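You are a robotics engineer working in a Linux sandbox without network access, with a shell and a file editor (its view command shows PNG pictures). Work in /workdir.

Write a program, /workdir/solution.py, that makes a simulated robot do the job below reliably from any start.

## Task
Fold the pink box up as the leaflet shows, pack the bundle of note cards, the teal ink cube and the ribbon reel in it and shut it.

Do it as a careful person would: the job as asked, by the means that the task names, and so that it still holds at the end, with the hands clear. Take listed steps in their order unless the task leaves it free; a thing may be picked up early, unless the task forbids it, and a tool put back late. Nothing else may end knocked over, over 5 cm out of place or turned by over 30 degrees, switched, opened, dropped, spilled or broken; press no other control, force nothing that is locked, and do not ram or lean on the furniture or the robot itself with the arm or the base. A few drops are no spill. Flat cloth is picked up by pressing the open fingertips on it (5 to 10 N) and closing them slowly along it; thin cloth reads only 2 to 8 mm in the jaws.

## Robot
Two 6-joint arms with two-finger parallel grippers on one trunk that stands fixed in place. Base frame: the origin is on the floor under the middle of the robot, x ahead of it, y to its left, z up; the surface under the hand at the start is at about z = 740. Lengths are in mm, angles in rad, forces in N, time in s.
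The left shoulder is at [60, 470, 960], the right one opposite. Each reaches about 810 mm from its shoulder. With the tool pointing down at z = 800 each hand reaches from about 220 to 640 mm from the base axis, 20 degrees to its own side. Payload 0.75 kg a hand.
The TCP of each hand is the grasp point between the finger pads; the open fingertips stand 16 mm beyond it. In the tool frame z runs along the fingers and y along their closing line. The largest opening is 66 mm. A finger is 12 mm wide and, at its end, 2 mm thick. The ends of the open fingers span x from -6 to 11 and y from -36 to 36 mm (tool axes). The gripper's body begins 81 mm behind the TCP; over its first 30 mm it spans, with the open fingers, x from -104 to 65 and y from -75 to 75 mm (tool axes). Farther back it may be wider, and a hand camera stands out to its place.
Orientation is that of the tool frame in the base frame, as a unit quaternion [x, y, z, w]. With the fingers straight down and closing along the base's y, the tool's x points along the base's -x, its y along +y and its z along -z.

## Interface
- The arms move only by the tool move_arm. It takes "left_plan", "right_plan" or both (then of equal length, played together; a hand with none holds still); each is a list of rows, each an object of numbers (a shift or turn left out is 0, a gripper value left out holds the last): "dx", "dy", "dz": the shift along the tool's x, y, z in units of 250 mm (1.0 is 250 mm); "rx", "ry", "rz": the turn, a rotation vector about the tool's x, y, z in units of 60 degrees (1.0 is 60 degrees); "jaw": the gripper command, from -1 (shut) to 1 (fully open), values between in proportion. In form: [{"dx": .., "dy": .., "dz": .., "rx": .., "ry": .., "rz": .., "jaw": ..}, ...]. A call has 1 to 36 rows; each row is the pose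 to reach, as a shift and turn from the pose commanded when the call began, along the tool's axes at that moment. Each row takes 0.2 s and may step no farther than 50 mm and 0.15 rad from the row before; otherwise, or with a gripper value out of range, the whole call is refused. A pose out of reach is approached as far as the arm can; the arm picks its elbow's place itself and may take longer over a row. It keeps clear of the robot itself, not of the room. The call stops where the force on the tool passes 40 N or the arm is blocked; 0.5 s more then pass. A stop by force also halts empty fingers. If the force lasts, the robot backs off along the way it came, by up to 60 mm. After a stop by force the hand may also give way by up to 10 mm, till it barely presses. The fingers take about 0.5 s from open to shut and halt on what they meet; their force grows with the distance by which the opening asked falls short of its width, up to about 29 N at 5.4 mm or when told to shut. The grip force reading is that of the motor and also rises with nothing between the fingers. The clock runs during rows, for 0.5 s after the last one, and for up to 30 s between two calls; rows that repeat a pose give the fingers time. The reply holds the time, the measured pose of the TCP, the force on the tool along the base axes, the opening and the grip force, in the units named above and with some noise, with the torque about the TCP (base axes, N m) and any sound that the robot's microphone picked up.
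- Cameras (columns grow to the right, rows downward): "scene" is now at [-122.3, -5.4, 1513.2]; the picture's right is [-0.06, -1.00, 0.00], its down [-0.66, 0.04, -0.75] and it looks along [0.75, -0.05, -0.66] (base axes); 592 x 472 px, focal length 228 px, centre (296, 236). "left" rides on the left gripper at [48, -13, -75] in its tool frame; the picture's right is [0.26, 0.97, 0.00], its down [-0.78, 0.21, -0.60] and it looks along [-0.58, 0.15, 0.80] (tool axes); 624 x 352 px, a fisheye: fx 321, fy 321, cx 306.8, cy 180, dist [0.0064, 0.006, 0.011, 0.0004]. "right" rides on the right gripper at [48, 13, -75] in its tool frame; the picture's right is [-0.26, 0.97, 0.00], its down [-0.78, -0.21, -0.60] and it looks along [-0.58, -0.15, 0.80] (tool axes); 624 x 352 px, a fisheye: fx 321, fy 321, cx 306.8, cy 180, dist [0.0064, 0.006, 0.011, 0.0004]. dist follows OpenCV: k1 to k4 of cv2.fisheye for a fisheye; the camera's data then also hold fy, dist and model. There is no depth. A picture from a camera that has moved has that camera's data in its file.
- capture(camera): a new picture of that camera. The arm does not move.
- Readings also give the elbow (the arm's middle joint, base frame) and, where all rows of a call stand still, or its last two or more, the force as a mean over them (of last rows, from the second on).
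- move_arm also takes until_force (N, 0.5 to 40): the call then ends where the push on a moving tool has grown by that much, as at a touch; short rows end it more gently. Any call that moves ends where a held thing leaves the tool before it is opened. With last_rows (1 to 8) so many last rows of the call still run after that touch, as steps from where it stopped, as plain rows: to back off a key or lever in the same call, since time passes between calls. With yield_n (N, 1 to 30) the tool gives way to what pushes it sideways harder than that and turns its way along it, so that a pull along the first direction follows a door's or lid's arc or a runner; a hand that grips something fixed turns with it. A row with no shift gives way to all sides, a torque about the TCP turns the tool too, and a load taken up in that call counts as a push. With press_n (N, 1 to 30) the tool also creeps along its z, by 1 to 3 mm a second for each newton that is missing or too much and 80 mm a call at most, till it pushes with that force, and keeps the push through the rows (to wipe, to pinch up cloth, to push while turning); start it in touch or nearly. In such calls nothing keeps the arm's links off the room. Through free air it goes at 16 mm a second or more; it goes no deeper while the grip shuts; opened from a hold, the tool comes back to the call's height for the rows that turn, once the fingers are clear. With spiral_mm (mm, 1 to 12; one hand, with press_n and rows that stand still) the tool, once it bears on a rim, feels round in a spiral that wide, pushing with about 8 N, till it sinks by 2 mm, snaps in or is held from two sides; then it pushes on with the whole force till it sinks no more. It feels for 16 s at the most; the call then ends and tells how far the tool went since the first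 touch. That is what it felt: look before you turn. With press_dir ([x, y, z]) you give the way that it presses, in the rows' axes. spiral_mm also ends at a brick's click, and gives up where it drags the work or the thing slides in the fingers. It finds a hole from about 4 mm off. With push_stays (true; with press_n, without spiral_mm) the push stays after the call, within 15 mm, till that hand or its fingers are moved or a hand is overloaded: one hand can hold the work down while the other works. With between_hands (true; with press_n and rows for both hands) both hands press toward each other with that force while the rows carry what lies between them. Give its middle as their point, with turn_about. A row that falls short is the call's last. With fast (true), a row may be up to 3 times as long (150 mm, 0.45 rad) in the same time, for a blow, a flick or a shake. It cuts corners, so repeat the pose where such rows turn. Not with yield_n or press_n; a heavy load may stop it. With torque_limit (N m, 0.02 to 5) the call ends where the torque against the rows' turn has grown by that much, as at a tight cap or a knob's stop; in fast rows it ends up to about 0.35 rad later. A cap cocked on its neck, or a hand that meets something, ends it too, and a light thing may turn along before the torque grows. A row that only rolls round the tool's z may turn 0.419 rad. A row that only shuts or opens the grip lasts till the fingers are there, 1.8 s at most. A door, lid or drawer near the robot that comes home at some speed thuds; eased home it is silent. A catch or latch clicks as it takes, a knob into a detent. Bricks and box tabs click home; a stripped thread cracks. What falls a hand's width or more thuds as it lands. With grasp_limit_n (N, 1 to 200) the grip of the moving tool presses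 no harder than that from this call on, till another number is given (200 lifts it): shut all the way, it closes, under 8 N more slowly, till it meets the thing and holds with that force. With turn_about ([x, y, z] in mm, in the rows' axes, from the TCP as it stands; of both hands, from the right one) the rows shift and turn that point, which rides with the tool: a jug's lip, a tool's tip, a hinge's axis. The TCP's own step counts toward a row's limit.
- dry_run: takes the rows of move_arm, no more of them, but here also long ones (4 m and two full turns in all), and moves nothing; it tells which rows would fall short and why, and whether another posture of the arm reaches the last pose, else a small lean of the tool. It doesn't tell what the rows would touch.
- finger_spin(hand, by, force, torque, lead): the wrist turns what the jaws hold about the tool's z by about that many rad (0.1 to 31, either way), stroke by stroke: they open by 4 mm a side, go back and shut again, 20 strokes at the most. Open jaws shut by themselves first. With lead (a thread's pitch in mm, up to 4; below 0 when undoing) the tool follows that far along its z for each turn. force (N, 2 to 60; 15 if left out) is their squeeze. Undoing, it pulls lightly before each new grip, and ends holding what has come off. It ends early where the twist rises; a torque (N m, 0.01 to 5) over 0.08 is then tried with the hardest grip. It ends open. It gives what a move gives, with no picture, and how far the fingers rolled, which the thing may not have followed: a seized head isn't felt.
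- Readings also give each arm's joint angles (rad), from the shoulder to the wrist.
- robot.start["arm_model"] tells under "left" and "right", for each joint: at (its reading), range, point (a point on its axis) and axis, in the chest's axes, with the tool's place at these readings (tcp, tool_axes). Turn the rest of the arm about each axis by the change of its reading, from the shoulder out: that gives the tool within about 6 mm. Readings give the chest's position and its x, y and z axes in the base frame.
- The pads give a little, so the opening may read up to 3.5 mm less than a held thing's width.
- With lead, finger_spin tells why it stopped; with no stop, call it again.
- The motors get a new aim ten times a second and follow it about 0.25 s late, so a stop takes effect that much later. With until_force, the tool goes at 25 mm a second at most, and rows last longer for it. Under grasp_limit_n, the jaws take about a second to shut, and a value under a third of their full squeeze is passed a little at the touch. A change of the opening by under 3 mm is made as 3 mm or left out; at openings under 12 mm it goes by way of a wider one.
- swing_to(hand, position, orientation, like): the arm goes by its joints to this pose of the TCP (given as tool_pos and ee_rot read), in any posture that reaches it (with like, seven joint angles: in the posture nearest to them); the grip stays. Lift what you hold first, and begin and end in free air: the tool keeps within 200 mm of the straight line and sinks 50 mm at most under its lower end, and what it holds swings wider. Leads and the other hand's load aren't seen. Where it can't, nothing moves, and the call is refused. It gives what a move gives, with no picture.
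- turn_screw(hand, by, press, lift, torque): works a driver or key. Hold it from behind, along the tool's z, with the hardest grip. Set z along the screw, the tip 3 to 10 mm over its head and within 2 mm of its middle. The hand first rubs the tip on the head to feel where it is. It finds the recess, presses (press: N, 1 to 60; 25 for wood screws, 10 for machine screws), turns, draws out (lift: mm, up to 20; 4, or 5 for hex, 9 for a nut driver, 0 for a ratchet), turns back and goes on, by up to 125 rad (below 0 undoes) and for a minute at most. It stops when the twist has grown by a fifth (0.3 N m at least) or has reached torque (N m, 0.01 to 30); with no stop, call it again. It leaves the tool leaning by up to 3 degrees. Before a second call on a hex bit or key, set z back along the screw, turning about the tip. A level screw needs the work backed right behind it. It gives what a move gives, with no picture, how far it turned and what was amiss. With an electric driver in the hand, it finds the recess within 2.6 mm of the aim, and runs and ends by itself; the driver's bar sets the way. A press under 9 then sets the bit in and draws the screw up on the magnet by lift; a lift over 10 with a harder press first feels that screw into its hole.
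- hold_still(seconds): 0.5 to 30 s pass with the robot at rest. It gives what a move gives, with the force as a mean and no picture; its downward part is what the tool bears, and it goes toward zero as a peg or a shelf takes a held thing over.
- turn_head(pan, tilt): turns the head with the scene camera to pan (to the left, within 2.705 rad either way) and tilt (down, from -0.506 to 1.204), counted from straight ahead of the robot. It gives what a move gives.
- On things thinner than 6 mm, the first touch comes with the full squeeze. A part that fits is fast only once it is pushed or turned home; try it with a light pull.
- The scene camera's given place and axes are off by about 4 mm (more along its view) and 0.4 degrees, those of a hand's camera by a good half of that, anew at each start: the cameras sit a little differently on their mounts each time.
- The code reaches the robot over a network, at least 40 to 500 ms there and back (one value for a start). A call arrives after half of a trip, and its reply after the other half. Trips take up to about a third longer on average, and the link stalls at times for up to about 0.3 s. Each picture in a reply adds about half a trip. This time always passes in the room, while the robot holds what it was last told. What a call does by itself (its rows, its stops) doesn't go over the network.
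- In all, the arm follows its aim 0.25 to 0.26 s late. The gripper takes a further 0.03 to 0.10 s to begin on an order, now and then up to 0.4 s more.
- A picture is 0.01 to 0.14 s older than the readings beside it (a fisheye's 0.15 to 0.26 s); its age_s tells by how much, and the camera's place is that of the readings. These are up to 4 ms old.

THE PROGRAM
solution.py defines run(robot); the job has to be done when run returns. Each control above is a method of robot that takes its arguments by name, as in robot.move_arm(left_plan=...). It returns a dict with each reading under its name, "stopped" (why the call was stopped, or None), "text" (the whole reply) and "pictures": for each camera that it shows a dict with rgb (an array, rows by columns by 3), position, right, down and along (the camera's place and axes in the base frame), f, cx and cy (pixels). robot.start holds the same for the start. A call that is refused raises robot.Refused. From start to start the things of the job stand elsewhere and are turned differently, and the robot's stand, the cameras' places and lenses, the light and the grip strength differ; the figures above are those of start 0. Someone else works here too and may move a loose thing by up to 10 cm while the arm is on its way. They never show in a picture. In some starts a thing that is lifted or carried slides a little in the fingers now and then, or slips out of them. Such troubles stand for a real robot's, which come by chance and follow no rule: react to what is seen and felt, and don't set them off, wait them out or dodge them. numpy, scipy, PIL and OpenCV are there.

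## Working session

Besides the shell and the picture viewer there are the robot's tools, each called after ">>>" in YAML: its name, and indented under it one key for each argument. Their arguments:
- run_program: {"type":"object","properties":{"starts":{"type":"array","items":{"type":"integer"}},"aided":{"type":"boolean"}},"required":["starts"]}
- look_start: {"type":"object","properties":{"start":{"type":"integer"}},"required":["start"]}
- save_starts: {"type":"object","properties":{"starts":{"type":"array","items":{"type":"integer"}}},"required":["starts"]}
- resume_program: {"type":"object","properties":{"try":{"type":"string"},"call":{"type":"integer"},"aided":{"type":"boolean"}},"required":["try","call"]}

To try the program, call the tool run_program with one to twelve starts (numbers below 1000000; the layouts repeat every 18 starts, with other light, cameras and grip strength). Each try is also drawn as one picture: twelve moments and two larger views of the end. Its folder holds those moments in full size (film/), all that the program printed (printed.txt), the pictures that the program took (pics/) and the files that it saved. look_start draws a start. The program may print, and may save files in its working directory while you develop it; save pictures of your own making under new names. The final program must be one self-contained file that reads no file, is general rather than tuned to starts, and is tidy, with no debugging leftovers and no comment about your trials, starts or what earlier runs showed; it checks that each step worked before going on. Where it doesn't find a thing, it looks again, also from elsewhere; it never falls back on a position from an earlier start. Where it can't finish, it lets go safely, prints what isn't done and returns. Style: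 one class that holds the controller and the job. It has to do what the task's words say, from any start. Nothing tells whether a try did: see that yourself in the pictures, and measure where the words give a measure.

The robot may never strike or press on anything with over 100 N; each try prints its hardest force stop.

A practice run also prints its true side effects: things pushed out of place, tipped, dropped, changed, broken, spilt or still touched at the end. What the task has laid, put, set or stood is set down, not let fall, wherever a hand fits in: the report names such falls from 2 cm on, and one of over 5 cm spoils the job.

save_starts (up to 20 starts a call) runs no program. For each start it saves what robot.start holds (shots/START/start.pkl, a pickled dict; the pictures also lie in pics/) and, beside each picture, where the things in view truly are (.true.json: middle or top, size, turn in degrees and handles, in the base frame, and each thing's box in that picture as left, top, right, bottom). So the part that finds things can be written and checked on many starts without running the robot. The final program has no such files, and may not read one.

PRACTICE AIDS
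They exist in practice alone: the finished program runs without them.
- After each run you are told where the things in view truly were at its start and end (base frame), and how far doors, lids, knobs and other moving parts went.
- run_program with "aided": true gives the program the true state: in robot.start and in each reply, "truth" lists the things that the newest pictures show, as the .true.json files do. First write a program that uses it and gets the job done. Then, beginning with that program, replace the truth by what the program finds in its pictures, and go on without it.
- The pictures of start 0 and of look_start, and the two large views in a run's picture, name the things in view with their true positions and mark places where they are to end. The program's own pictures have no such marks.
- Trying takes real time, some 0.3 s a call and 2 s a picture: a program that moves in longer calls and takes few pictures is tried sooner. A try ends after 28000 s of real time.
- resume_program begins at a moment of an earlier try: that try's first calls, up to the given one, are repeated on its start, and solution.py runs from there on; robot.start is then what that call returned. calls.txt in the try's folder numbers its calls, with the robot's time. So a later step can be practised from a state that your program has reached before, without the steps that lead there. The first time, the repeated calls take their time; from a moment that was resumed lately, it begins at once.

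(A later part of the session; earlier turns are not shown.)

```bash
cd /workdir; sed -n 1,420p dev/packer.py
```

```text
"""Folds the pink mailer box, packs the three goods in it and shuts it.

One filter holds the box's place, the angle of every crease and the errors of the arms and cameras. It is
kept up to date by matching the card's outline to pictures. The job is planned in the box's own frame: u runs
across the box (away from the robot), v towards its front wall, z up from the table. Lengths are in mm,
forces in N and the angles of creases and tools in degrees.
"""
import itertools
import re

import cv2
import numpy as np
from scipy.spatial.transform import Rotation as Rot

LEFT, RIGHT = HANDS = ('left', 'right')
OTHER = {LEFT: RIGHT, RIGHT: LEFT}
TABLE = 740.0
BOARD = 9.0
CARD = 3.0
WALL = 57.0
OPEN = 66.0
FREE = (0, 0, 0)
UP = np.array([0, 0, 1.])
REACH = 790.0
NEAREST = 310.0
TRIES = 5

# The arm's moving joints, and how far each one trails its command (rad).
JOINTS = [0, 1, 3, 4, 5, 6]
SAG = np.array([0, -3.3, -1.5, -7, -4, 0]) / 1e3            # per N m of weight
PLAY = np.array([2.8, 9.5, 4.5, 3.1, 3.2, 3.8]) / 1e3       # by friction
LOAD_PLAY = np.array([0, 1.65, 1.1, 0, 0, 0]) / 1e3         # more friction per N m
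GIVE = np.array([6, 3.8, 3, 28, 8, 28]) / 1e3               # per N m of push


def both(half):
    return half + [(-u, v) for u, v in half[::-1]]


# The flat blank. Each panel has a parent, the coordinate that is constant along its crease, the value of
# that coordinate, and an outline. su and sv are the signs of u and v on which a panel lies.
PANELS = {
    'floor': (None, 'v', 0, both([(91.5, 81.6), (91.5, -81.6)])),
    'front': ('floor', 'v', 81.6, both([(93, 134.8), (93, 81.6)])),
    'rim': ('front', 'v', 134.8, both([(90, 141.4), (90, 134.8)])),
    'inner': ('rim', 'v', 141.4, both([(33, 194), (35, 197), (66, 197), (68, 194), (85.5, 194), (89, 141.4)])),
    'back': ('floor', 'v', -81.6, both([(90, -81.6), (90, -134.8)])),
    'lid': ('back', 'v', -134.8, both([(87.5, -134.8), (87.5, -288.5)])),
    'flap': ('lid', 'v', -288.5, both([(82, -288.5), (71, -333)])),
    **{('side', su): ('floor', 'u', su * 91.5, [(su * u, v) for u, v in [
        (91.5, 79.5), (145, 79.5), (145, -79.5), (91.5, -79.5)]]) for su in (1, -1)},
    **{('wing', su): ('lid', 'u', su * 87.3, [(su * u, v) for u, v in [
        (87.3, -143), (98, -147), (108, -155), (120, -170), (132, -191), (132, -265), (87.3, -281)]])
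       for su in (1, -1)},
    **{('ear', su, sv): (('side', su), 'v', sv * 78.2, [(su * u, sv * v) for u, v in [
        (94.5, 78.2), (94.5, 139.5), (133, 139.5), (143, 118), (143, 78.2)]]) for su in (1, -1) for sv in (1, -1)},
}
CREASES = list(PANELS)[1:]

# The goods: width in the jaws, length, and place in the box.
CARDS, CUBE, REEL = 'bundle of note cards', 'teal ink cube', 'ribbon reel'
GOODS = {CARDS: (52, 80, (31, 10)), CUBE: (34, 34, (-35, 32)), REEL: (46, 46, (-32, -24))}
GOODS_HEIGHT = 16.0
MAT_COLOUR = (115, 160, 135)
BRIGHT = 550.0   # every picture is scaled so that its bright parts have this sum of red, green and blue

# Layout of the filter's state, with the doubt in each quantity at the start.
BOX = slice(0, 3)
OFFSET = {LEFT: slice(3, 9), RIGHT: slice(15, 21)}
MOUNT = {LEFT: slice(9, 15), RIGHT: slice(21, 27), 'scene': slice(27, 33)}
ANGLES = slice(33, 33 + len(CREASES))
ARM_SPREAD = [.02, .02, .03, .05, .04, .05] + [2.5] * 3 + [.004] * 3
SPREAD = np.array([30, 30, .15] + ARM_SPREAD * 2 + [4, 4, 5] + [.007] * 3 + [.3] * len(CREASES))
SHAKE = np.array([.4] * 3 + [.002] * 3)

# Where the box stands (base x, y) while its sides are folded, and from the front wall on.
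FIRST_PLACE = (411, -186)
SECOND_PLACE = (350, -82)


class Trouble(Exception):
    """A step did not go as it should."""


def turn(axis, degrees):
    return Rot.from_euler(axis, degrees, degrees=True).as_matrix()


def spin(vector):
    return cv2.Rodrigues(np.asarray(vector, float))[0]


def log(rotation):
    return Rot.from_matrix(rotation).as_rotvec()


def cos_sin(degrees):
    return np.cos(np.radians(degrees)), np.sin(np.radians(degrees))


def tool(to_v=0, to_u=0, roll=0):
    """Fingers down, rolled about the upright, the tips then leant towards +v and +u."""
    return turn('x', to_v) @ turn('y', -to_u) @ turn('z', roll) @ np.diag([-1., 1, -1])


def spring_back(angle):
    """Where a crease comes to rest after it has been held at angle for some seconds."""
    return .62 * (angle - 6)


def project(cam, points):
    x, y, z = np.moveaxis((points - cam['position']) @ cam['axes'], -1, 0)
    if cam.get('model') != 'fisheye':
        scale = cam['f'] / np.maximum(z, 1)
        return np.stack([cam['cx'] + x * scale, cam['cy'] + y * scale], -1)
    radius = np.hypot(x, y) + 1e-9
    angle = np.minimum(np.arctan2(radius, z), 1.6)
    scale = angle * np.polyval([*cam['dist'][::-1], 1], angle ** 2) / radius
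    return np.stack([cam['cx'] + cam['f'] * x * scale, cam['cy'] + cam['fy'] * y * scale], -1)


def sample(image, pixels):
    x, y = np.moveaxis(pixels, -1, 0).astype(np.float32)
    return cv2.remap(image.astype(np.float32), x, y, cv2.INTER_LINEAR)


def level_grid(us, vs, height):
    return np.stack(np.meshgrid(us, vs, [height], indexing='ij'), -1)[:, :, 0]


def morph(mask, how, size):
    return cv2.morphologyEx(mask.astype(np.uint8), how, np.ones((size, size), np.uint8)) > 0


def along_outline(outline, spacing=5):
    """Points on a closed outline, with the outward normal at each."""
    corners = np.array(outline, float)
    sides = np.roll(corners, -1, 0) - corners
    sense = np.sign(np.sum(corners[:, 0] * sides[:, 1] - corners[:, 1] * sides[:, 0]))
    points, normals = [], []
    for corner, side in zip(corners, sides):
        length = np.linalg.norm(side)
        count = max(1, int(length / spacing))
        points += [corner + side * k / count for k in range(count)]
        normals += [sense * np.array([side[1], -side[0]]) / length * (k > 0) for k in range(count)]
    return np.pad(points, ((0, 0), (0, 1))), np.pad(normals, ((0, 0), (0, 1)))


OUTLINES = {name: along_outline(panel[3]) for name, panel in PANELS.items()}


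def fold(angles):
    """Rotation and shift that take each panel from the flat blank to its place in the box frame."""
    frames = {None: (np.eye(3), CARD / 2 * UP)}
    for name, (parent, across, place, _) in PANELS.items():
        angle = np.radians(angles.get(name, 0)) * np.sign(place)
        crease, axis = ((place, 0, 0), (0, -angle, 0)) if across == 'u' else ((0, place, 0), (angle, 0, 0))
        rotation, shift = frames[parent]
        own = rotation @ spin(axis)
        frames[name] = (own, shift + (rotation - own) @ crease)
    return frames


def on_panel(name, point, angles):
    """Where a point of the flat blank lies when it is folded."""
    rotation, shift = fold(angles)[name]
    return rotation @ point + shift


def faces(eye, angles):
    """For each panel the outline of the face that a camera sees, and its outward normals."""
    frames = fold(angles)
    for name, (points, normals) in OUTLINES.items():
        rotation, shift = frames[name]
        points = points @ rotation.T + shift
        towards = rotation[:, 2] * np.sign((eye['position'] - points[0]) @ rotation[:, 2])
        yield points + towards * CARD / 2, normals @ rotation.T


def silhouette(eye, angles, shape):
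    mask = np.zeros(shape, np.uint8)
    for face, _ in faces(eye, angles):
        cv2.fillPoly(mask, [np.round(project(eye, face) * 8).astype(np.int32)], 1, shift=3)
    return mask.astype(np.float32)


def inside(middle):
    return abs(middle[0]) < 72 and abs(middle[1]) < 65


def top_of(name, heading, step):
    """How bright, teal and yellow a thing and the ground round it look from above."""
    width, length, _ = GOODS[name]
    span = np.arange(-(length * .6 + 8), length * .6 + 8.1, step)
    along, across, _ = np.moveaxis(level_grid(span - span.mean(), span - span.mean(), 0) @ turn('z', heading), -1, 0)
    radius = np.hypot(along, across)
    body = (np.abs(along) < length / 2) & (np.abs(across) < width / 2)
    layers = {CARDS: (.85 * body, 0 * body, 0 * body), CUBE: (0 * body, body, 0 * body),
              REEL: ((7 < radius) & (radius < 23), 0 * body, (7 < radius) & (radius < 17))}[name]
    return cv2.GaussianBlur(np.dstack(layers).astype(np.float32), (0, 0), 1.5)


class Packer:
    """The controller and the job."""

    def __init__(self, robot):
        self.robot = robot
        self.reading = robot.start
        self.arm = {}
        for hand in HANDS:
            model = robot.start['arm_model'][hand]
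            chest = np.array(robot.start['chest position'])
            arm = {key: np.array(model[key])[JOINTS] for key in ('at', 'range', 'point', 'axis')}
            arm['axis'] /= np.linalg.norm(arm['axis'], axis=1, keepdims=True)
            arm['point'] += chest
            arm['tcp'] = model['tcp'] + chest
            arm['tool'] = Rot.from_matrix(np.array(model['tool_axes']).T).as_matrix()
            self.arm[hand] = arm
        self.state = np.zeros(len(SPREAD))
        self.cover = np.diag(SPREAD ** 2)
        self.unsure = set()                                      # creases that have been worked since the last look
        self.command = {hand: (self.read_pose(hand)[0] + 2.5 * UP, tool()) for hand in HANDS}
        self.aim = {hand: self.joints(hand) for hand in HANDS}   # the motor angles that the command is meant to give
        self.lead = {hand: np.zeros((2, 6)) for hand in HANDS}   # learnt lag of each joint, going back and forth
        self.push = {hand: np.zeros(3) for hand in HANDS}
        self.gap = {hand: OPEN for hand in HANDS}
        self.squeeze = {hand: 0 for hand in HANDS}
        self.finger = {hand: 0 for hand in HANDS}                # the working finger: -1, 1, or 0 for between them
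        self.clicks = 0
        self.taken = set()                                       # the goods that have been in the hand
        self.first_place = FIRST_PLACE

    # ------------------------------------------------------------------ kinematics

    def chain(self, hand, q):
        """Place and axes of the tool, and a point and the direction of each joint's axis."""
        arm = self.arm[hand]
        rotation, shift, points, axes = np.eye(3), np.zeros(3), [], []
        for point, axis, angle in zip(arm['point'], arm['axis'], q - arm['at']):
            points.append(rotation @ point + shift)
            axes.append(rotation @ axis)
            step = spin(axes[-1] * angle)
            rotation, shift = step @ rotation, step @ (shift - points[-1]) + points[-1]
        return rotation @ arm['tcp'] + shift, rotation @ arm['tool'], np.array(points), np.array(axes)

    def solve(self, hand, place, rotation, q):
        """Joint angles near q for a pose of the tool, or None where it is out of reach."""
        for _ in range(60):
            now, axes_now, points, axes = self.chain(hand, q)
            error = np.r_[place - now, 200 * log(rotation @ axes_now.T)]
            if np.linalg.norm(error) < .05:
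                break
            slope = np.vstack([np.cross(axes, now - points).T, 200 * axes.T])
            step = np.linalg.solve(slope.T @ slope + 25 * np.eye(6), slope.T @ error)
            q = np.clip(q + step * min(1, .3 / np.abs(step).max()), *self.arm[hand]['range'].T)
        return q if np.linalg.norm(error) < 1 else None

    def read_pose(self, hand):
        return np.array(self.reading[hand + '_tool_pos']), Rot.from_quat(self.reading[hand + '_ee_rot']).as_matrix()

    def opening(self, hand):
        return self.reading[hand + '_finger_gap']

    def joints(self, hand):
        """The joint angles that the motors read."""
        q = np.array(self.reading[hand + '_joint angles'])[JOINTS]
        exact = self.solve(hand, *self.read_pose(hand), q)
        return q if exact is None else exact

    def box_frame(self, state=None):
        x, y, yaw = (self.state if state is None else state)[BOX]
        return np.array([x, y, TABLE]), spin(yaw * UP)

    def from_base(self, point, axes=np.eye(3)):
        """A pose given as base x, y and height over the table, in the box frame."""
        origin, box = self.box_frame()
        return (point + TABLE * UP - origin) @ box, box.T @ axes

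    def tip_offset(self, hand, gap):
        """The working point: between the fingertips, or the inner edge of one of them."""
        return np.array([3, self.finger[hand] * max(gap, 0) / 2, 16])

    def tip_pose(self, hand, q, gap, state=None):
        """Working point and axes of the tool in the box frame, for motor angles q."""
        state = self.state if state is None else state
        place, rotation = self.chain(hand, q + state[OFFSET[hand]])[:2]
        origin, box = self.box_frame(state)
        return (place + rotation @ self.tip_offset(hand, gap) - origin) @ box, box.T @ rotation

    def tip(self, hand):
        return self.tip_pose(hand, self.joints(hand), self.opening(hand))[0]

    def clearance(self, hand, state=None):
        """Height of the lowest corner of the fingertips over the table."""
        gap = self.opening(hand)
        tip, axes = self.tip_pose(hand, self.joints(hand), gap, state)
        middle = tip - axes[:, 1] * self.finger[hand] * gap / 2
        return middle[2] - 5 * abs(axes[2, 0]) - (gap / 2 + 1.7) * abs(axes[2, 1])

    def motor_angles(self, hand, tip, rotation, gap, near):
        origin, box = self.box_frame()
        place = origin + box @ (tip - rotation @ self.tip_offset(hand, gap))
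        offset = self.state[OFFSET[hand]]
        q = self.solve(hand, place, box @ rotation, near + offset)
        return None if q is None else q - offset

    def posture(self, hand, tip, axes, gap=OPEN):
        """Motor angles for a pose with the wrist unflipped and room to spare, or None."""
        for roll in (0, -2, 2):
            near = np.array([self.aim[hand][0], .6, 1, 0, 1.5, roll])
            q = self.motor_angles(hand, np.array(tip, float), axes, gap, near)
            if q is not None and q[1] < 1.17 and q[2] > .25 and abs(q[3]) < 1.5 and q[4] > 0:
                return q
        return None

    def stretch(self, hand, spot, axes, heights=(-10, 110)):
        """The axes, leant further away from the shoulder where a spot is out of reach without that."""
        for extra in range(0, 21, 3):
            leant = turn('x', -extra if hand == LEFT else extra) @ axes
            if all(self.posture(hand, (*spot, z), leant) is not None for z in heights):
                return leant
        raise Trouble(f'the {hand} hand cannot reach {np.round(spot)}')

    def room(self, hand, poses):
        """How near to the end of its range (rad) the wrist comes along poses; negative if they are out of reach."""
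        q, least = self.posture(hand, *poses[0], CARD), np.inf
        for tip, axes in poses:
            q = None if q is None else self.motor_angles(hand, tip, axes, CARD, q)
            if q is None:
                return -1
            least = min(least, np.abs(self.arm[hand]['range'][-1] - q[-1]).min())
        return least

    def overdrive(self, hand, q, going, tip_push):
        """The pose to command so that the soft joints get to q and give the push asked."""
        place, _, points, axes = self.chain(hand, q)
        masses = ((.8, (points[1] + points[2]) / 2, 1), (.5, (points[2] + points[4]) / 2, 2),
                  (.9, .6 * points[4] + .4 * place, 5))

        def torque(point, force):
            return (np.cross(point - points, force) * axes).sum(1) / 1e3

        weight = sum(torque(point, -9.81 * mass * UP) * (np.arange(6) <= last) for mass, point, last in masses)
        work = torque(place, self.box_frame()[1] @ tip_push)
        back, forth = self.lead[hand]
        return self.chain(hand, q + GIVE * work + SAG * weight + going * (PLAY + LOAD_PLAY * np.abs(weight - work))
                          + back + (forth - back) * (going + 1) / 2)[:2]

    # ------------------------------------------------------------------ motion

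    def move(self, step=20, dwell=1, **routes):
        """Runs routes of (tip, axes, gap, push) in the box frame; what is None or left out stays as it is."""
        stations = {hand: [] for hand in routes}
        last = {hand: (*self.tip_pose(hand, self.aim[hand], self.gap[hand]), self.gap[hand], self.push[hand])
                for hand in routes}
        for legs in zip(*routes.values()):
            ends = {hand: [old if new is None else np.array(new, float)
                           for old, new in zip(last[hand], [*leg, None, None, None])]
                    for hand, leg in zip(routes, legs)}
            count = int(np.ceil(max(max(np.linalg.norm(end[0] - last[hand][0]) / step,
                                        np.linalg.norm(log(last[hand][1].T @ end[1])) / .11,
                                        np.linalg.norm(end[3] - last[hand][3]) / 4, 1)
                                    for hand, end in ends.items())))
            for hand, (tip, axes, gap, push) in ends.items():
                tip0, axes0, gap0, push0 = last[hand]
                stations[hand] += [(tip0 + (tip - tip0) * t, axes0 @ spin(log(axes0.T @ axes) * t),
                                    gap0 + (gap - gap0) * t, push0 + (push - push0) * t)
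                                   for t in np.arange(1, count + 1) / count]
            last = ends
        plans, aims, going = {}, {}, {}
        for hand, route in stations.items():
            plans[hand], going[hand] = [], np.zeros(6)
            q = self.aim[hand] if self.push[hand].any() else self.joints(hand)
            for tip, axes, gap, push in route + route[-1:] * dwell:
                before, q = q, self.motor_angles(hand, tip, axes, gap, q)
                if q is None:
                    raise Trouble(f'the {hand} hand cannot reach {tip.round()}')
                going[hand] = np.clip(going[hand] + (q - before) / .002, -1, 1)
                plans[hand].append((*self.overdrive(hand, q, going[hand], push), gap))
            plans[hand].append((*self.overdrive(hand, q, going[hand] * push.any(), push), gap))
            aims[hand] = q
        for hand in routes:
            self.aim[hand], self.gap[hand], self.push[hand] = aims[hand], last[hand][2], last[hand][3]
        self.play(plans)
        for hand in routes:
            if not self.push[hand].any():
                lag = np.clip(aims[hand] - self.joints(hand), -.01, .01) * (np.abs(going[hand]) > .9)
                self.lead[hand] += lag * np.array([.3 - .15 * going[hand], .3 + .15 * going[hand]])

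    def row(self, hand, place, axes, gap):
        place0, axes0 = self.command[hand]
        jaw = -1 if self.squeeze[hand] else np.clip(2 * gap / OPEN - 1, -1, 1)
        values = np.r_[(place - place0) @ axes0 / 250, log(axes0.T @ axes) / np.radians(60), jaw]
        return dict(zip(('dx', 'dy', 'dz', 'rx', 'ry', 'rz', 'jaw'), values.tolist()))

    def play(self, plans):
        """Sends commanded poses as rows, splitting steps that would be too long."""
        rows = {hand: [self.command[hand]] for hand in plans}
        sources = []
        for index, poses in enumerate(zip(*plans.values())):
            steps = [(rows[hand][-1], place - rows[hand][-1][0], log(rows[hand][-1][1].T @ axes), gap)
                     for hand, (place, axes, gap) in zip(plans, poses)]
            count = 1 + int(max(max(np.linalg.norm(shift) / 48, np.linalg.norm(twist) / .145)
                                for _, shift, twist, _ in steps))
            sources += [index] * count
            for hand, (row, shift, twist, gap) in zip(plans, steps):
                rows[hand] += [(row[0] + shift * t, row[1] @ spin(twist * t), gap)
                               for t in np.arange(1, count + 1) / count]
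        for first in range(0, len(sources), 36):
            parts = {hand: rows[hand][first + 1:first + 37] for hand in plans}
            self.reading = self.robot.move_arm(
                **{hand + '_plan': [self.row(hand, *pose) for pose in part] for hand, part in parts.items()},
                grasp_limit_n=max(self.squeeze[hand] for hand in plans) or 200)
            self.command.update({hand: part[-1][:2] for hand, part in parts.items()})
            self.clicks += self.reading['text'].count('click')
            why = self.reading['stopped'] or ''
            if why or 'out of reach' in self.reading['text']:
                # A stop takes the command of both hands back to where they are.
                rest = {hand: plans.get(hand) or [(*self.command[hand], self.gap[hand])] * (sources[-1] + 1)
                        for hand in (HANDS if why else plans)}
```

View /tmp/ends.png

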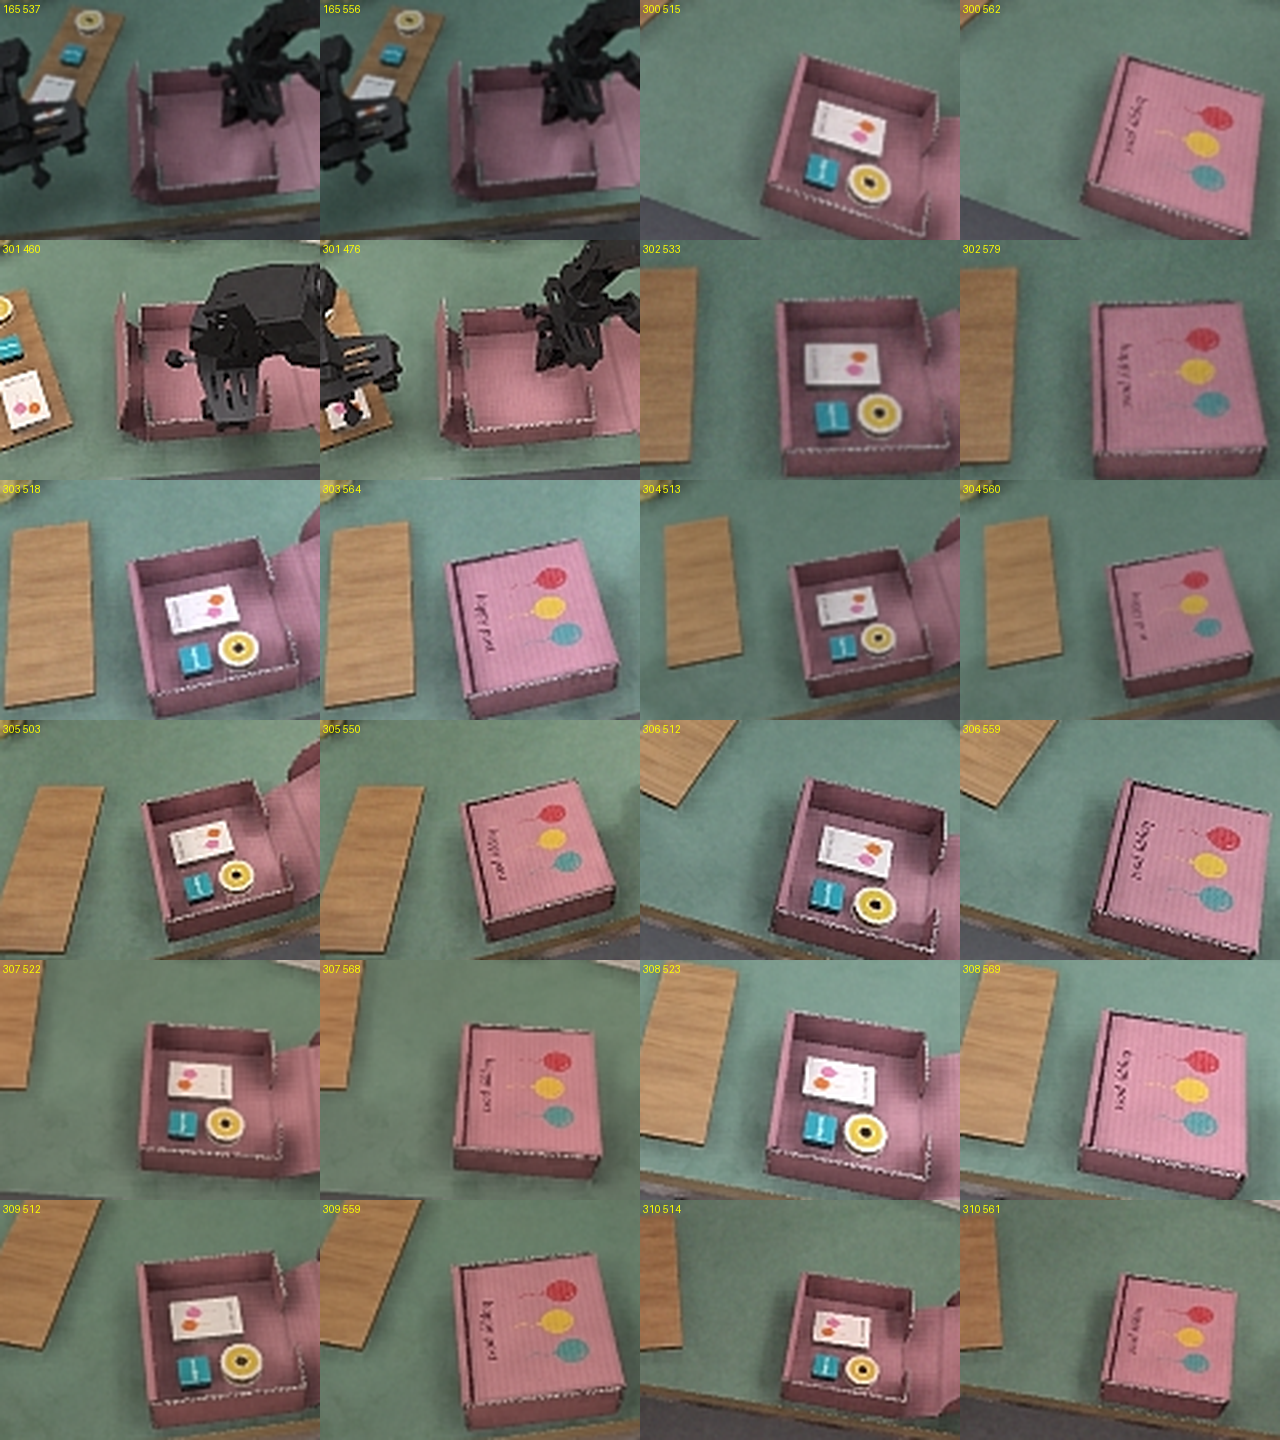

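```bash
cd /workdir; sed -n 420,850p dev/packer.py
```

```text
                        for hand in (HANDS if why else plans)}
                self.command.update({hand: self.read_pose(hand) for hand in rest})
                row = re.search(r'row (\d+) \((\w+) hand', why)
                if 'left the tool' in why and row and not self.squeeze[row[2]]:
                    return self.play({hand: plan[sources[first + int(row[1]) - 1]:] for hand, plan in rest.items()})
                for hand in rest:
                    self.aim[hand], self.push[hand] = self.joints(hand), np.zeros(3)
                raise Trouble(why or 'a pose was out of reach')

    def go(self, hand, *legs, **how):
        self.move(**{hand: legs}, **how)

    def shove(self, hand, *legs, step=5):
        """Goes leg by leg, and gives up where the hand is held back."""
        for leg in legs:
            self.go(hand, leg, step=step)
            if np.linalg.norm(self.tip(hand) - leg[0]) > 10:
                raise Trouble(f'the {hand} hand is held back')

    def press(self, hand, force):
        self.go(hand, (None, None, None, force))

    def wait(self, seconds):
        self.reading = self.robot.hold_still(seconds=seconds)

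    def grip(self, hand, gap, squeeze=0):
        """Sets the opening at once, or shuts the fingers with a limited force."""
        self.gap[hand], self.squeeze[hand] = gap, squeeze
        self.play({hand: [(*self.command[hand], gap)] * 2})

    def check_grip(self, hand, what, least=1):
        if self.opening(hand) < least:
            raise Trouble(f'the {what} is not in the {hand} hand')

    def outer(self, hand, axes, way):
        """Makes the finger that lies towards way the working one."""
        self.finger[hand] = 1 if axes[:, 1] @ way > 0 else -1

    def rise(self, hand, height):
        u, v, z = self.tip(hand)
        self.go(hand, ((u, v, z), None, None, FREE), ((u, v, max(z, height)),))

    def travel(self, hand, tip, axes, gap=None, over=80):
        """Goes to a pose through the free air, turning the wrist the way that its range allows."""
        gap = self.gap[hand] if gap is None else gap
        end = self.posture(hand, (*tip[:2], max(tip[2], over)), axes, gap)
        if end is None:
            raise Trouble(f'the {hand} hand cannot reach {np.round(tip)}')
        if self.tip(hand)[2] < over - 5:
            self.rise(hand, over)
        start, legs = self.joints(hand), []
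        for t in np.linspace(0, 1, 2 + int(np.abs(end - start).max() / .1))[1:]:
            point, turned = self.tip_pose(hand, start + (end - start) * t, gap)
            legs.append(((*point[:2], max(point[2], over)), turned, gap))
        self.go(hand, *legs, (tip, axes), step=35, dwell=2)

    def over_lid(self):
        return self.place('flap', (0, -333))[2] + 25

    def park(self, hand):
        """Takes a hand out of the other one's way and out of the head camera's view."""
        self.finger[hand] = 0
        tip, axes = self.from_base((300, 400, 210) if hand == LEFT else (360, -480, 220), tool(0, 0, -60))
        if np.linalg.norm(self.tip(hand) - tip) > 25:
            self.travel(hand, tip, axes, over=110 if hand == LEFT else max(110, self.over_lid()))

    def feel(self, hand, u, v, height, force=5):
        """Feels down for a surface at about that height; returns the height of the tip on it."""
        self.go(hand, ((u, v, height + 10), None, None, FREE))
        aim = height + self.tip(hand)[2] - self.clearance(hand) - 2
        for _ in range(8):
            self.go(hand, ((u, v, aim), None, None, -force * UP), step=3)
            if self.tip(hand)[2] > aim + 1:
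                return self.tip(hand)[2]
            aim = self.tip(hand)[2] - 3
        raise Trouble(f'the {hand} hand felt no surface')

    def land(self, hand, u, v, height=0, force=5):
        """Feels down for a surface of known height, which refines the arm's model too."""
        self.feel(hand, u, v, height, force)
        miss = self.clearance(hand) - height
        slope = np.array([(self.clearance(hand, self.state + nudge) - height - miss) / nudge.sum()
                          for nudge in np.diag(SPREAD / 100)])
        doubt = slope @ self.cover @ slope + .7 ** 2
        if miss ** 2 < 16 * doubt:
            gain = self.cover @ slope / doubt
            self.state, self.cover = self.state - gain * miss, self.cover - np.outer(gain, slope @ self.cover)
        return self.tip(hand)[2]

    # ------------------------------------------------------------------ sight

    def angles(self, state=None):
        return dict(zip(CREASES, (self.state if state is None else state)[ANGLES]))

    def angle(self, crease):
        return self.angles()[crease]

    def place(self, panel, point):
        return on_panel(panel, (*point, 0), self.angles())

    def assume(self, crease, angle, spread=8):
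        index = ANGLES.start + CREASES.index(crease)
        self.cover[index] = self.cover[:, index] = 0
        self.state[index], self.cover[index, index] = angle, spread ** 2

    def loosen(self, spread, *creases):
        for crease in creases:
            self.assume(crease, self.angle(crease), spread)

    def expect(self, crease, angle):
        """Notes where a crease should come to rest; the next look tries other angles as well."""
        self.assume(crease, angle)
        self.unsure.add(crease)

    def picture(self, name):
        """A new picture with its camera. 'clear' marks where it shows the card or the mat under it."""
        shot = self.robot.capture(camera=name)['pictures'][name]
        smooth = cv2.GaussianBlur(shot['rgb'].astype(np.float32), (0, 0), .7)
        red, green, blue = cv2.split(smooth * float(BRIGHT / (np.percentile(smooth.sum(2), 80) + 1)))
        light, rose = red + green + blue + 1, red + blue - 2 * green
        dark = (light < .4 * BRIGHT) & (np.abs(rose) < 15)
        pink, mat = (rose > .06 * light) & ~dark, (rose < -.045 * light) & (green > red) & ~dark
        clear = morph(pink | mat, cv2.MORPH_CLOSE, 11) & ~morph(morph(dark, cv2.MORPH_OPEN, 7), cv2.MORPH_DILATE, 7)
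        return dict(shot, name=name, position=np.array(shot['position']), q=name in HANDS and self.joints(name),
                    axes=np.array([shot[key] for key in ('right', 'down', 'along')]).T,
                    rose=rose, dark=dark, pink=pink, mat=mat, clear=clear, vote=pink.astype(np.float32) - mat)

    def eye(self, cam, state=None, shake=np.zeros(6)):
        """The camera where the estimated joint offsets and mount put it, in the box frame."""
        state = self.state if state is None else state
        name = cam['name']
        mount = state[MOUNT[name]] + shake
        position, axes, frame = cam['position'], cam['axes'], cam['axes']
        if name in HANDS:
            read, read_axes = self.chain(name, cam['q'])[:2]
            place, frame = self.chain(name, cam['q'] + state[OFFSET[name]])[:2]
            position, axes = place + frame @ read_axes.T @ (position - read), frame @ read_axes.T @ axes
        origin, box = self.box_frame(state)
        return dict(cam, position=(position + frame @ mount[:3] - origin) @ box, axes=box.T @ axes @ spin(mount[3:]))

    def search(self, cam):
        """Finds the box's rough place anywhere on the table, by its silhouette."""
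        step, half, best = 5, 75, (-np.inf, None)
        span = np.arange(-2 * half, 2 * half + 1) * step
        swing = 60 if self.state[BOX].any() else 180
        for yaw in self.state[2] + np.radians(np.arange(-swing, swing, 4)):
            state = np.r_[FIRST_PLACE, yaw, self.state[BOX.stop:]]
            eye = self.eye(cam, state)
            u, v, z = eye['position']
            plumb = dict(position=eye['position'], axes=tool(0, 0, -90), f=z / step,
                         cx=half + v / step, cy=half + u / step)
            votes = cv2.matchTemplate(sample(cam['vote'], project(eye, level_grid(span, span, 0))),
                                      silhouette(plumb, self.angles(), (2 * half + 1,) * 2), cv2.TM_CCORR)
            if votes.max() > best[0]:
                shift = (np.array(np.unravel_index(votes.argmax(), votes.shape)) - half) * step
                best = votes.max(), np.r_[FIRST_PLACE + spin(yaw * UP)[:2, :2] @ shift, yaw]
        self.state[BOX] = best[1]
        self.cover[BOX] = self.cover[:, BOX] = 0
        self.cover[BOX, BOX] = np.diag(SPREAD[BOX] ** 2)

    def scan(self, cams):
        """Sets the unsure creases to the angles whose silhouette suits the pictures best."""
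        if not self.unsure:
            return
        creases, angles, eyes = list(self.unsure), self.angles(), [self.eye(cam) for cam in cams]
        expected = np.array([angles[crease] for crease in creases])

        def merit(trial):
            drawn = {**angles, **dict(zip(creases, trial))}
            area = sum((silhouette(eye, drawn, eye['vote'].shape) * eye['vote']).sum()
                       * (np.linalg.norm(eye['position']) / eye['f']) ** 2 for eye in eyes)
            return area - 4 * np.abs(trial - expected).sum() - 400 * (trial != expected).any()

        choices = np.linspace(0, 100, min(26, int(300 ** (1 / len(creases)))))
        trials = [expected, *map(np.array, itertools.product(choices, repeat=len(creases)))]
        for crease, angle in zip(creases, max(trials, key=merit)):
            self.assume(crease, angle)

    def fit(self, cam, least=15):
        """Matches the card's outline to a picture and updates the filter; False if they do not agree."""
        size = len(self.state)
        prior = np.r_[self.state, np.zeros(6)]
        known = np.diag(np.r_[np.zeros(size), SHAKE ** -2.])
        known[:size, :size] = np.linalg.inv(self.cover)
        nudges = np.diag(np.r_[SPREAD, SHAKE] / 100)

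        def view(x):
            return self.eye(cam, x[:size], x[size:]), self.angles(x)

        def outline(x, outward=0):
            eye, angles = view(x)
            return project(eye, np.vstack([face + outward * out for face, out in faces(eye, angles)]))

        x = prior
        for radius in (25, 15, 10, 6, 4, 4) if cam['name'] in HANDS else (8, 6, 4, 3, 3):
            pixels = outline(x)
            across = (np.roll(pixels, -1, 0) - pixels) @ [[0, 1], [-1, 0]]
            outward = np.sign((across * (outline(x, 1) - pixels)).sum(1))
            across *= (outward / (np.linalg.norm(across, axis=1) + 1e-9))[:, None]
            beside = pixels[:, None] + across[:, None] * np.array([[-3.], [3]])
            drawn = sample(silhouette(*view(x), cam['pink'].shape), beside)
            due = (drawn[:, 0] > .9) & (drawn[:, 1] < .1) & (sample(cam['clear'] & ~cam['dark'], beside).min(1) > .9)
            steps = np.arange(-radius - 3, radius + 3.1, .5)
            lines = pixels[:, None] + across[:, None] * steps[:, None]
            rose, pink, clear = (sample(cam[key], lines) for key in ('rose', 'pink', 'clear'))
            drop = (rose[:, 4:-8] - rose[:, 8:-4]).clip(0)
            score = drop * (pink[:, :-12] > .9) * (pink[:, 12:] < .1) * (clear[:, 12:] > .9)
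            weight = drop ** 2 * (np.abs(np.arange(score.shape[1]) - score.argmax(1)[:, None]) <= 3)
            found = pixels + across * (weight @ steps[6:-6] / (weight.sum(1) + 1e-9))[:, None]
            seen = due & (score.max(1) > 15)
            slope = np.array([((outline(x + d) - pixels) * across).sum(1)[seen] / d.sum() for d in nudges]).T
            for _ in range(4):
                miss = ((outline(x) - found) * across).sum(1)[seen]
                trust = .5 / (1 + (miss / (radius / 6)) ** 2)
                total = known + slope.T @ (slope * trust[:, None])
                x = x - np.linalg.solve(total, slope.T @ (trust * miss) + known @ (x - prior))
        matched = (np.abs(miss) < 1.5).sum()
        self.shown = (pixels, found, due, seen, matched)  #D
        if matched < max(least, .6 * due.sum()):
            return False
        self.state, self.cover = x[:size], np.linalg.inv(total)[:size, :size]
        return True

    def look(self, *hands):
        """Brings the filter up to date from the head's camera and from those of the hands named."""
        cams = [self.picture(name) for name in ('scene', *hands)]
        self.cover[BOX, BOX] += np.diag([3, 3, .02]) ** 2
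        self.scan(cams)
        if not self.fit(cams[0]):
            raise Trouble('the box is not as it should be')
        for cam in cams[1:]:
            self.fit(cam)
        self.unsure.clear()

    def lookouts(self, hand):
        """Pictures of the table: from the head, then from a hand that goes along over it."""
        yield self.picture('scene')
        for y, x in itertools.product((-300, -150, 0) if hand == RIGHT else (250, 100, -50), (350, 480)):
            pose = self.from_base((x, y, 260), tool(-20 if hand == LEFT else 20, 20))
            if self.posture(hand, *pose) is not None:
                self.travel(hand, *pose, OPEN, over=250)
                yield self.picture(hand)

    def survey(self):
        """Clears the view and finds the box afresh."""
        for hand in HANDS:
            self.park(hand)
        before = self.state.copy(), self.cover.copy()
        for cam in self.lookouts(RIGHT):
            for _ in range(2):
                self.scan([cam])
                self.search(cam)
                self.scan([cam])
                if self.fit(cam, least=100):
                    return self.park(RIGHT)
            self.state, self.cover = before[0].copy(), before[1].copy()
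        raise Trouble('the box is not to be seen')

    def spot(self, name, cam, near=None):
        """The middle and heading of one of the goods in a picture, or None."""
        step = 2 if near is None else 1
        middle, half = (self.from_base((430, 50, 0))[0], 400) if near is None else (near, 130)
        us, vs = (centre + np.arange(-half, half + 1, step) for centre in middle[:2])
        gain = np.divide(MAT_COLOUR, np.median(cam['rgb'][cam['mat']], 0) if cam['mat'].sum() > 500 else MAT_COLOUR)
        points = level_grid(us, vs, BOARD + GOODS_HEIGHT)
        red, green, blue = cv2.split(sample(cam['rgb'] * gain, project(self.eye(cam), points)))
        rose, warm, teal = np.array([red + blue - 2 * green, red - blue, np.minimum(green, blue) - red]) / (green + 30)
        shine = np.minimum(red, green)
        around = cv2.medianBlur(np.where(shine < 80, 125, shine).clip(0, 255).astype(np.uint8), 140 // step + 1)
        bright = (shine - around) / np.clip(255 * gain[:2].min() - around, 20, around / 2)
        hues = np.dstack([np.minimum((bright - .6) / .4, (.15 - rose) / .12), (teal - .2) / .25,
                          np.minimum(-rose - .23, warm - .15) / .15]).clip(0, 1).astype(np.float32)
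        hues[np.linalg.norm(points - self.from_base(self.arm[LEFT]['point'][0] * (1, 1, 0))[0], axis=2) > REACH] = 0
        best = (.42, None)
        for heading in {CARDS: range(-90, 90, 4), CUBE: range(-45, 45, 5), REEL: [0]}[name]:
            top = top_of(name, heading, step)
            match = 1 - cv2.matchTemplate(hues, top, cv2.TM_SQDIFF) / (top ** 2).sum()
            if match.max() > best[0]:
                row, column = np.array(np.unravel_index(match.argmax(), match.shape)) + (len(top) - 1) / 2
                best = match.max(), (np.array([us[0] + row * step, vs[0] + column * step]), heading)
        self.info = best[0]  #D
        return best[1]

    def free_to(self):
        """How far to the left (base y) the mat is bare ahead of the box's first place."""
        cam = self.picture('scene')
        ys = np.arange(-60, 100, 2)
        ground = self.from_base(level_grid(FIRST_PLACE[0] + np.arange(-90, 91, 2), ys, BOARD))[0]
        taken = sample(~(cam['pink'] | cam['mat'] | cam['dark']), project(self.eye(cam), ground)) > .5
        return ys[morph(taken, cv2.MORPH_OPEN, 11).any(0)].min(initial=ys[-1])

    # ------------------------------------------------------------------ placing the box

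    def calibrate(self):
        """Shows the blank to both hands' cameras from several postures, which reveals the arms' errors."""
        views = {RIGHT: [((0, -200, 130), tool(0, 0, -90)), ((0, -280, 70), tool(-20)), ((60, -100, 70), tool()),
                         ((0, -150, 130), tool(0, 0, 90)), ((-90, 100, 70), tool(20, 0, 90)),
                         ((60, 100, 90), tool(20, 0, -90))],
                 LEFT: [((0, 150, 130), tool(-25, 8, -75)), ((-70, 240, 70), tool(8)),
                        ((0, 160, 130), tool(-14, 5, 90)), ((-20, 30, 70), tool(-35, 14, 75)),
                        ((-20, 70, 70), tool(-30, 12))]}
        self.settle(self.first_place)
        for hand, poses in views.items():
            for tip, axes in poses:
                if self.posture(hand, tip, axes) is not None:
                    self.travel(hand, tip, axes, OPEN, over=60)
                    self.look(hand)
            self.park(hand)

    def find(self):
        self.survey()
        self.first_place = FIRST_PLACE[0], min(FIRST_PLACE[1], self.free_to() - 215)

    def settle(self, place, slack=11):
        """Brings the box to a place on the table, square to the robot."""
        for _ in range(6):
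            if np.linalg.norm(self.state[:2] - place) < slack and abs(self.state[2]) < slack / 170:
                return
            for hand in HANDS:
                self.park(hand)
            if self.angle(('side', -1)) < 60:
                self.drag(place)
            elif self.angle('inner') < 60:
                self.slide(place, RIGHT, (-93, -10, 26), tool(0, 3, -90), CARD)
            else:
                self.slide(place, LEFT, (0, 78, 35), tool(0, 22), 9)
            self.state[BOX] = *place, 0
            self.cover[BOX, BOX] += np.diag([8, 8, .04]) ** 2
            self.survey()
        raise Trouble('the box does not go to its place')

    def purchase(self, hand, v, place):
        """A spot on the blank, with the tool's axes, at which a hand can press both here and at place."""
        origin, box = self.box_frame()
        for u, lean in itertools.product((0, 55, -55), (1, .6, 1.3) if hand == LEFT else (0, -.6, -1)):
            axes = box.T @ tool(-27 * lean, 15 * abs(lean), -65 if hand == LEFT else -90)
            ends = (u, v), self.from_base((*np.add(place, (u, v)), 0))[0][:2]
            if (np.linalg.norm((origin + box @ (u, v, 0))[:2]) > NEAREST and
                    all(self.posture(hand, (*end, z), axes) is not None for end in ends for z in (-15, 120))):
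                return (u, v), axes
        raise Trouble(f'the {hand} hand cannot reach the blank')

    def drag(self, place):
        """Slides the flat blank under the fingertips of both hands, in short legs that follow the table's height."""
        spots, ways = {}, {}
        for hand, v in ((LEFT, 160), (RIGHT, -200)):
            spots[hand], axes = self.purchase(hand, v, place)
            self.travel(hand, (*spots[hand], 110), axes, OPEN, over=110)
            self.look(hand)
        for hand, spot in spots.items():
            self.go(hand, ((*spot, 60), None, 0))
            self.land(hand, *spot, CARD)
            ways[hand] = self.from_base((*np.add(place, spot), 0))[0] - (*spot, 0)
        lengths = {hand: np.linalg.norm(way) + 2 for hand, way in ways.items()}
        longest = max(lengths.values())
        pushes = {hand: 4 * ways[hand] / longest - (4 + 6 * lengths[hand] / longest) * UP for hand in HANDS}
        # The fingertips slip by up to half of the way, so they go no farther than the card under them allows.
        part = min(1, *(2 * (85 - abs(spots[hand][0])) / lengths[hand] for hand in HANDS))
        for share in np.linspace(0, part, 2 + int(part * longest / 24)):
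            ends = {hand: (*spots[hand], self.tip(hand)[2]) + share * way for hand, way in ways.items()}
            self.move(step=8, **{hand: [(ends[hand], None, None, pushes[hand])] for hand in HANDS})
            # A fingertip that drops or lags has slid off the blank.
            if share and any(np.linalg.norm((self.tip(hand) - ends[hand]) * (1, 1, 3)) > 7 for hand in HANDS):
                break
        for hand in HANDS:
            self.rise(hand, 110)

    def slide(self, place, hand, tip, axes, width):
        """Slides the box by one of its walls."""
        self.take_wall(hand, tip, axes, width)
        self.go(hand, self.from_base(np.add(tip, (*place, 0)), axes), step=10, dwell=2)
        self.grip(hand, 24)
        self.rise(hand, 80)

    def take_wall(self, hand, tip, axes, width):
        self.finger[hand] = 0
        self.travel(hand, (*tip[:2], 80), axes, 36)
        self.look(hand)
        self.shove(hand, (tip,), step=10)
        self.grip(hand, width, 10 + width)
        self.check_grip(hand, 'wall', width / 3)

    def hold(self, hand, u, v, axes, force=17):
        """Keeps the box in place with shut fingers pressed on it."""
        self.park(OTHER[hand])
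        self.finger[hand] = 0
        self.travel(hand, (u, v, 80), self.stretch(hand, (u, v), axes), 0)
        self.look()
        self.go(hand, ((u, v, self.land(hand, u, v, CARD)), None, None, -force * UP))

    # ------------------------------------------------------------------ folding

    def stroke(self, hand, edge, inward, lever, axes, course):
        """Pushes a fingertip against a flat panel's edge and takes it up; course has rows of angle, depth and push."""
        holder, inward, start = OTHER[hand], np.array([*inward, 0.]), np.array([*edge, 0.])
        angles, depths, forces = np.array(course, float).T

        def leg(angle):
            c, s = cos_sin(angle)
            radius = lever - np.interp(angle, angles, depths)
            push = np.interp(angle, angles, forces) * inward + min(lever * s / 4 - 1, 1) * UP
            return start + (lever - radius * c) * inward + radius * s * UP, None, None, push

        self.go(hand, (start - 12 * inward + 25 * UP, axes), step=10)
        start[2] = self.land(hand, *(start - 9 * inward)[:2], force=3)
        self.press(holder, min(0, 4 - forces[0]) * inward - 22 * UP)
        self.go(hand, (start + depths[0] * inward, None, None, 3 * inward - 3 * UP), step=3)
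        self.press(hand, forces[0] * inward - 2 * UP)
        first = np.degrees(2 / lever)
        for part in ((first,), (2 * first,), np.linspace(3 * first, angles[-1], 12)):
            self.go(hand, *map(leg, part), step=3 if lever < 100 or angles[-1] < 50 else 7)
        self.wait(3)
        self.press(holder, -17 * UP)
        self.go(hand, (start - 12 * inward + self.tip(hand)[2] * UP, None, None, FREE), step=10)

    def lift(self, hand, crease, edge, inward, lever, ways, enough):
        """Lifts a flat panel off the table, stroke by stroke, till it stands at enough.

        ways holds the tool's axes and the course for a panel that lies flat, and for one with a gap under its edge.
        """
        self.outer(hand, ways[0][0], (*np.negative(inward), 0))
        self.travel(hand, (*np.subtract(edge, np.multiply(inward, 12)), 60), ways[0][0], OPEN)
        for _ in range(10):
            self.look(hand)
            if self.angle(crease) > enough:
                return
            axes, course = ways[int(lever * cos_sin(self.angle(crease))[1] > 4)]
            self.expect(crease, spring_back(course[-1][0]))
            self.stroke(hand, edge, inward, lever, axes, course)
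        raise Trouble('the panel does not come up')
```

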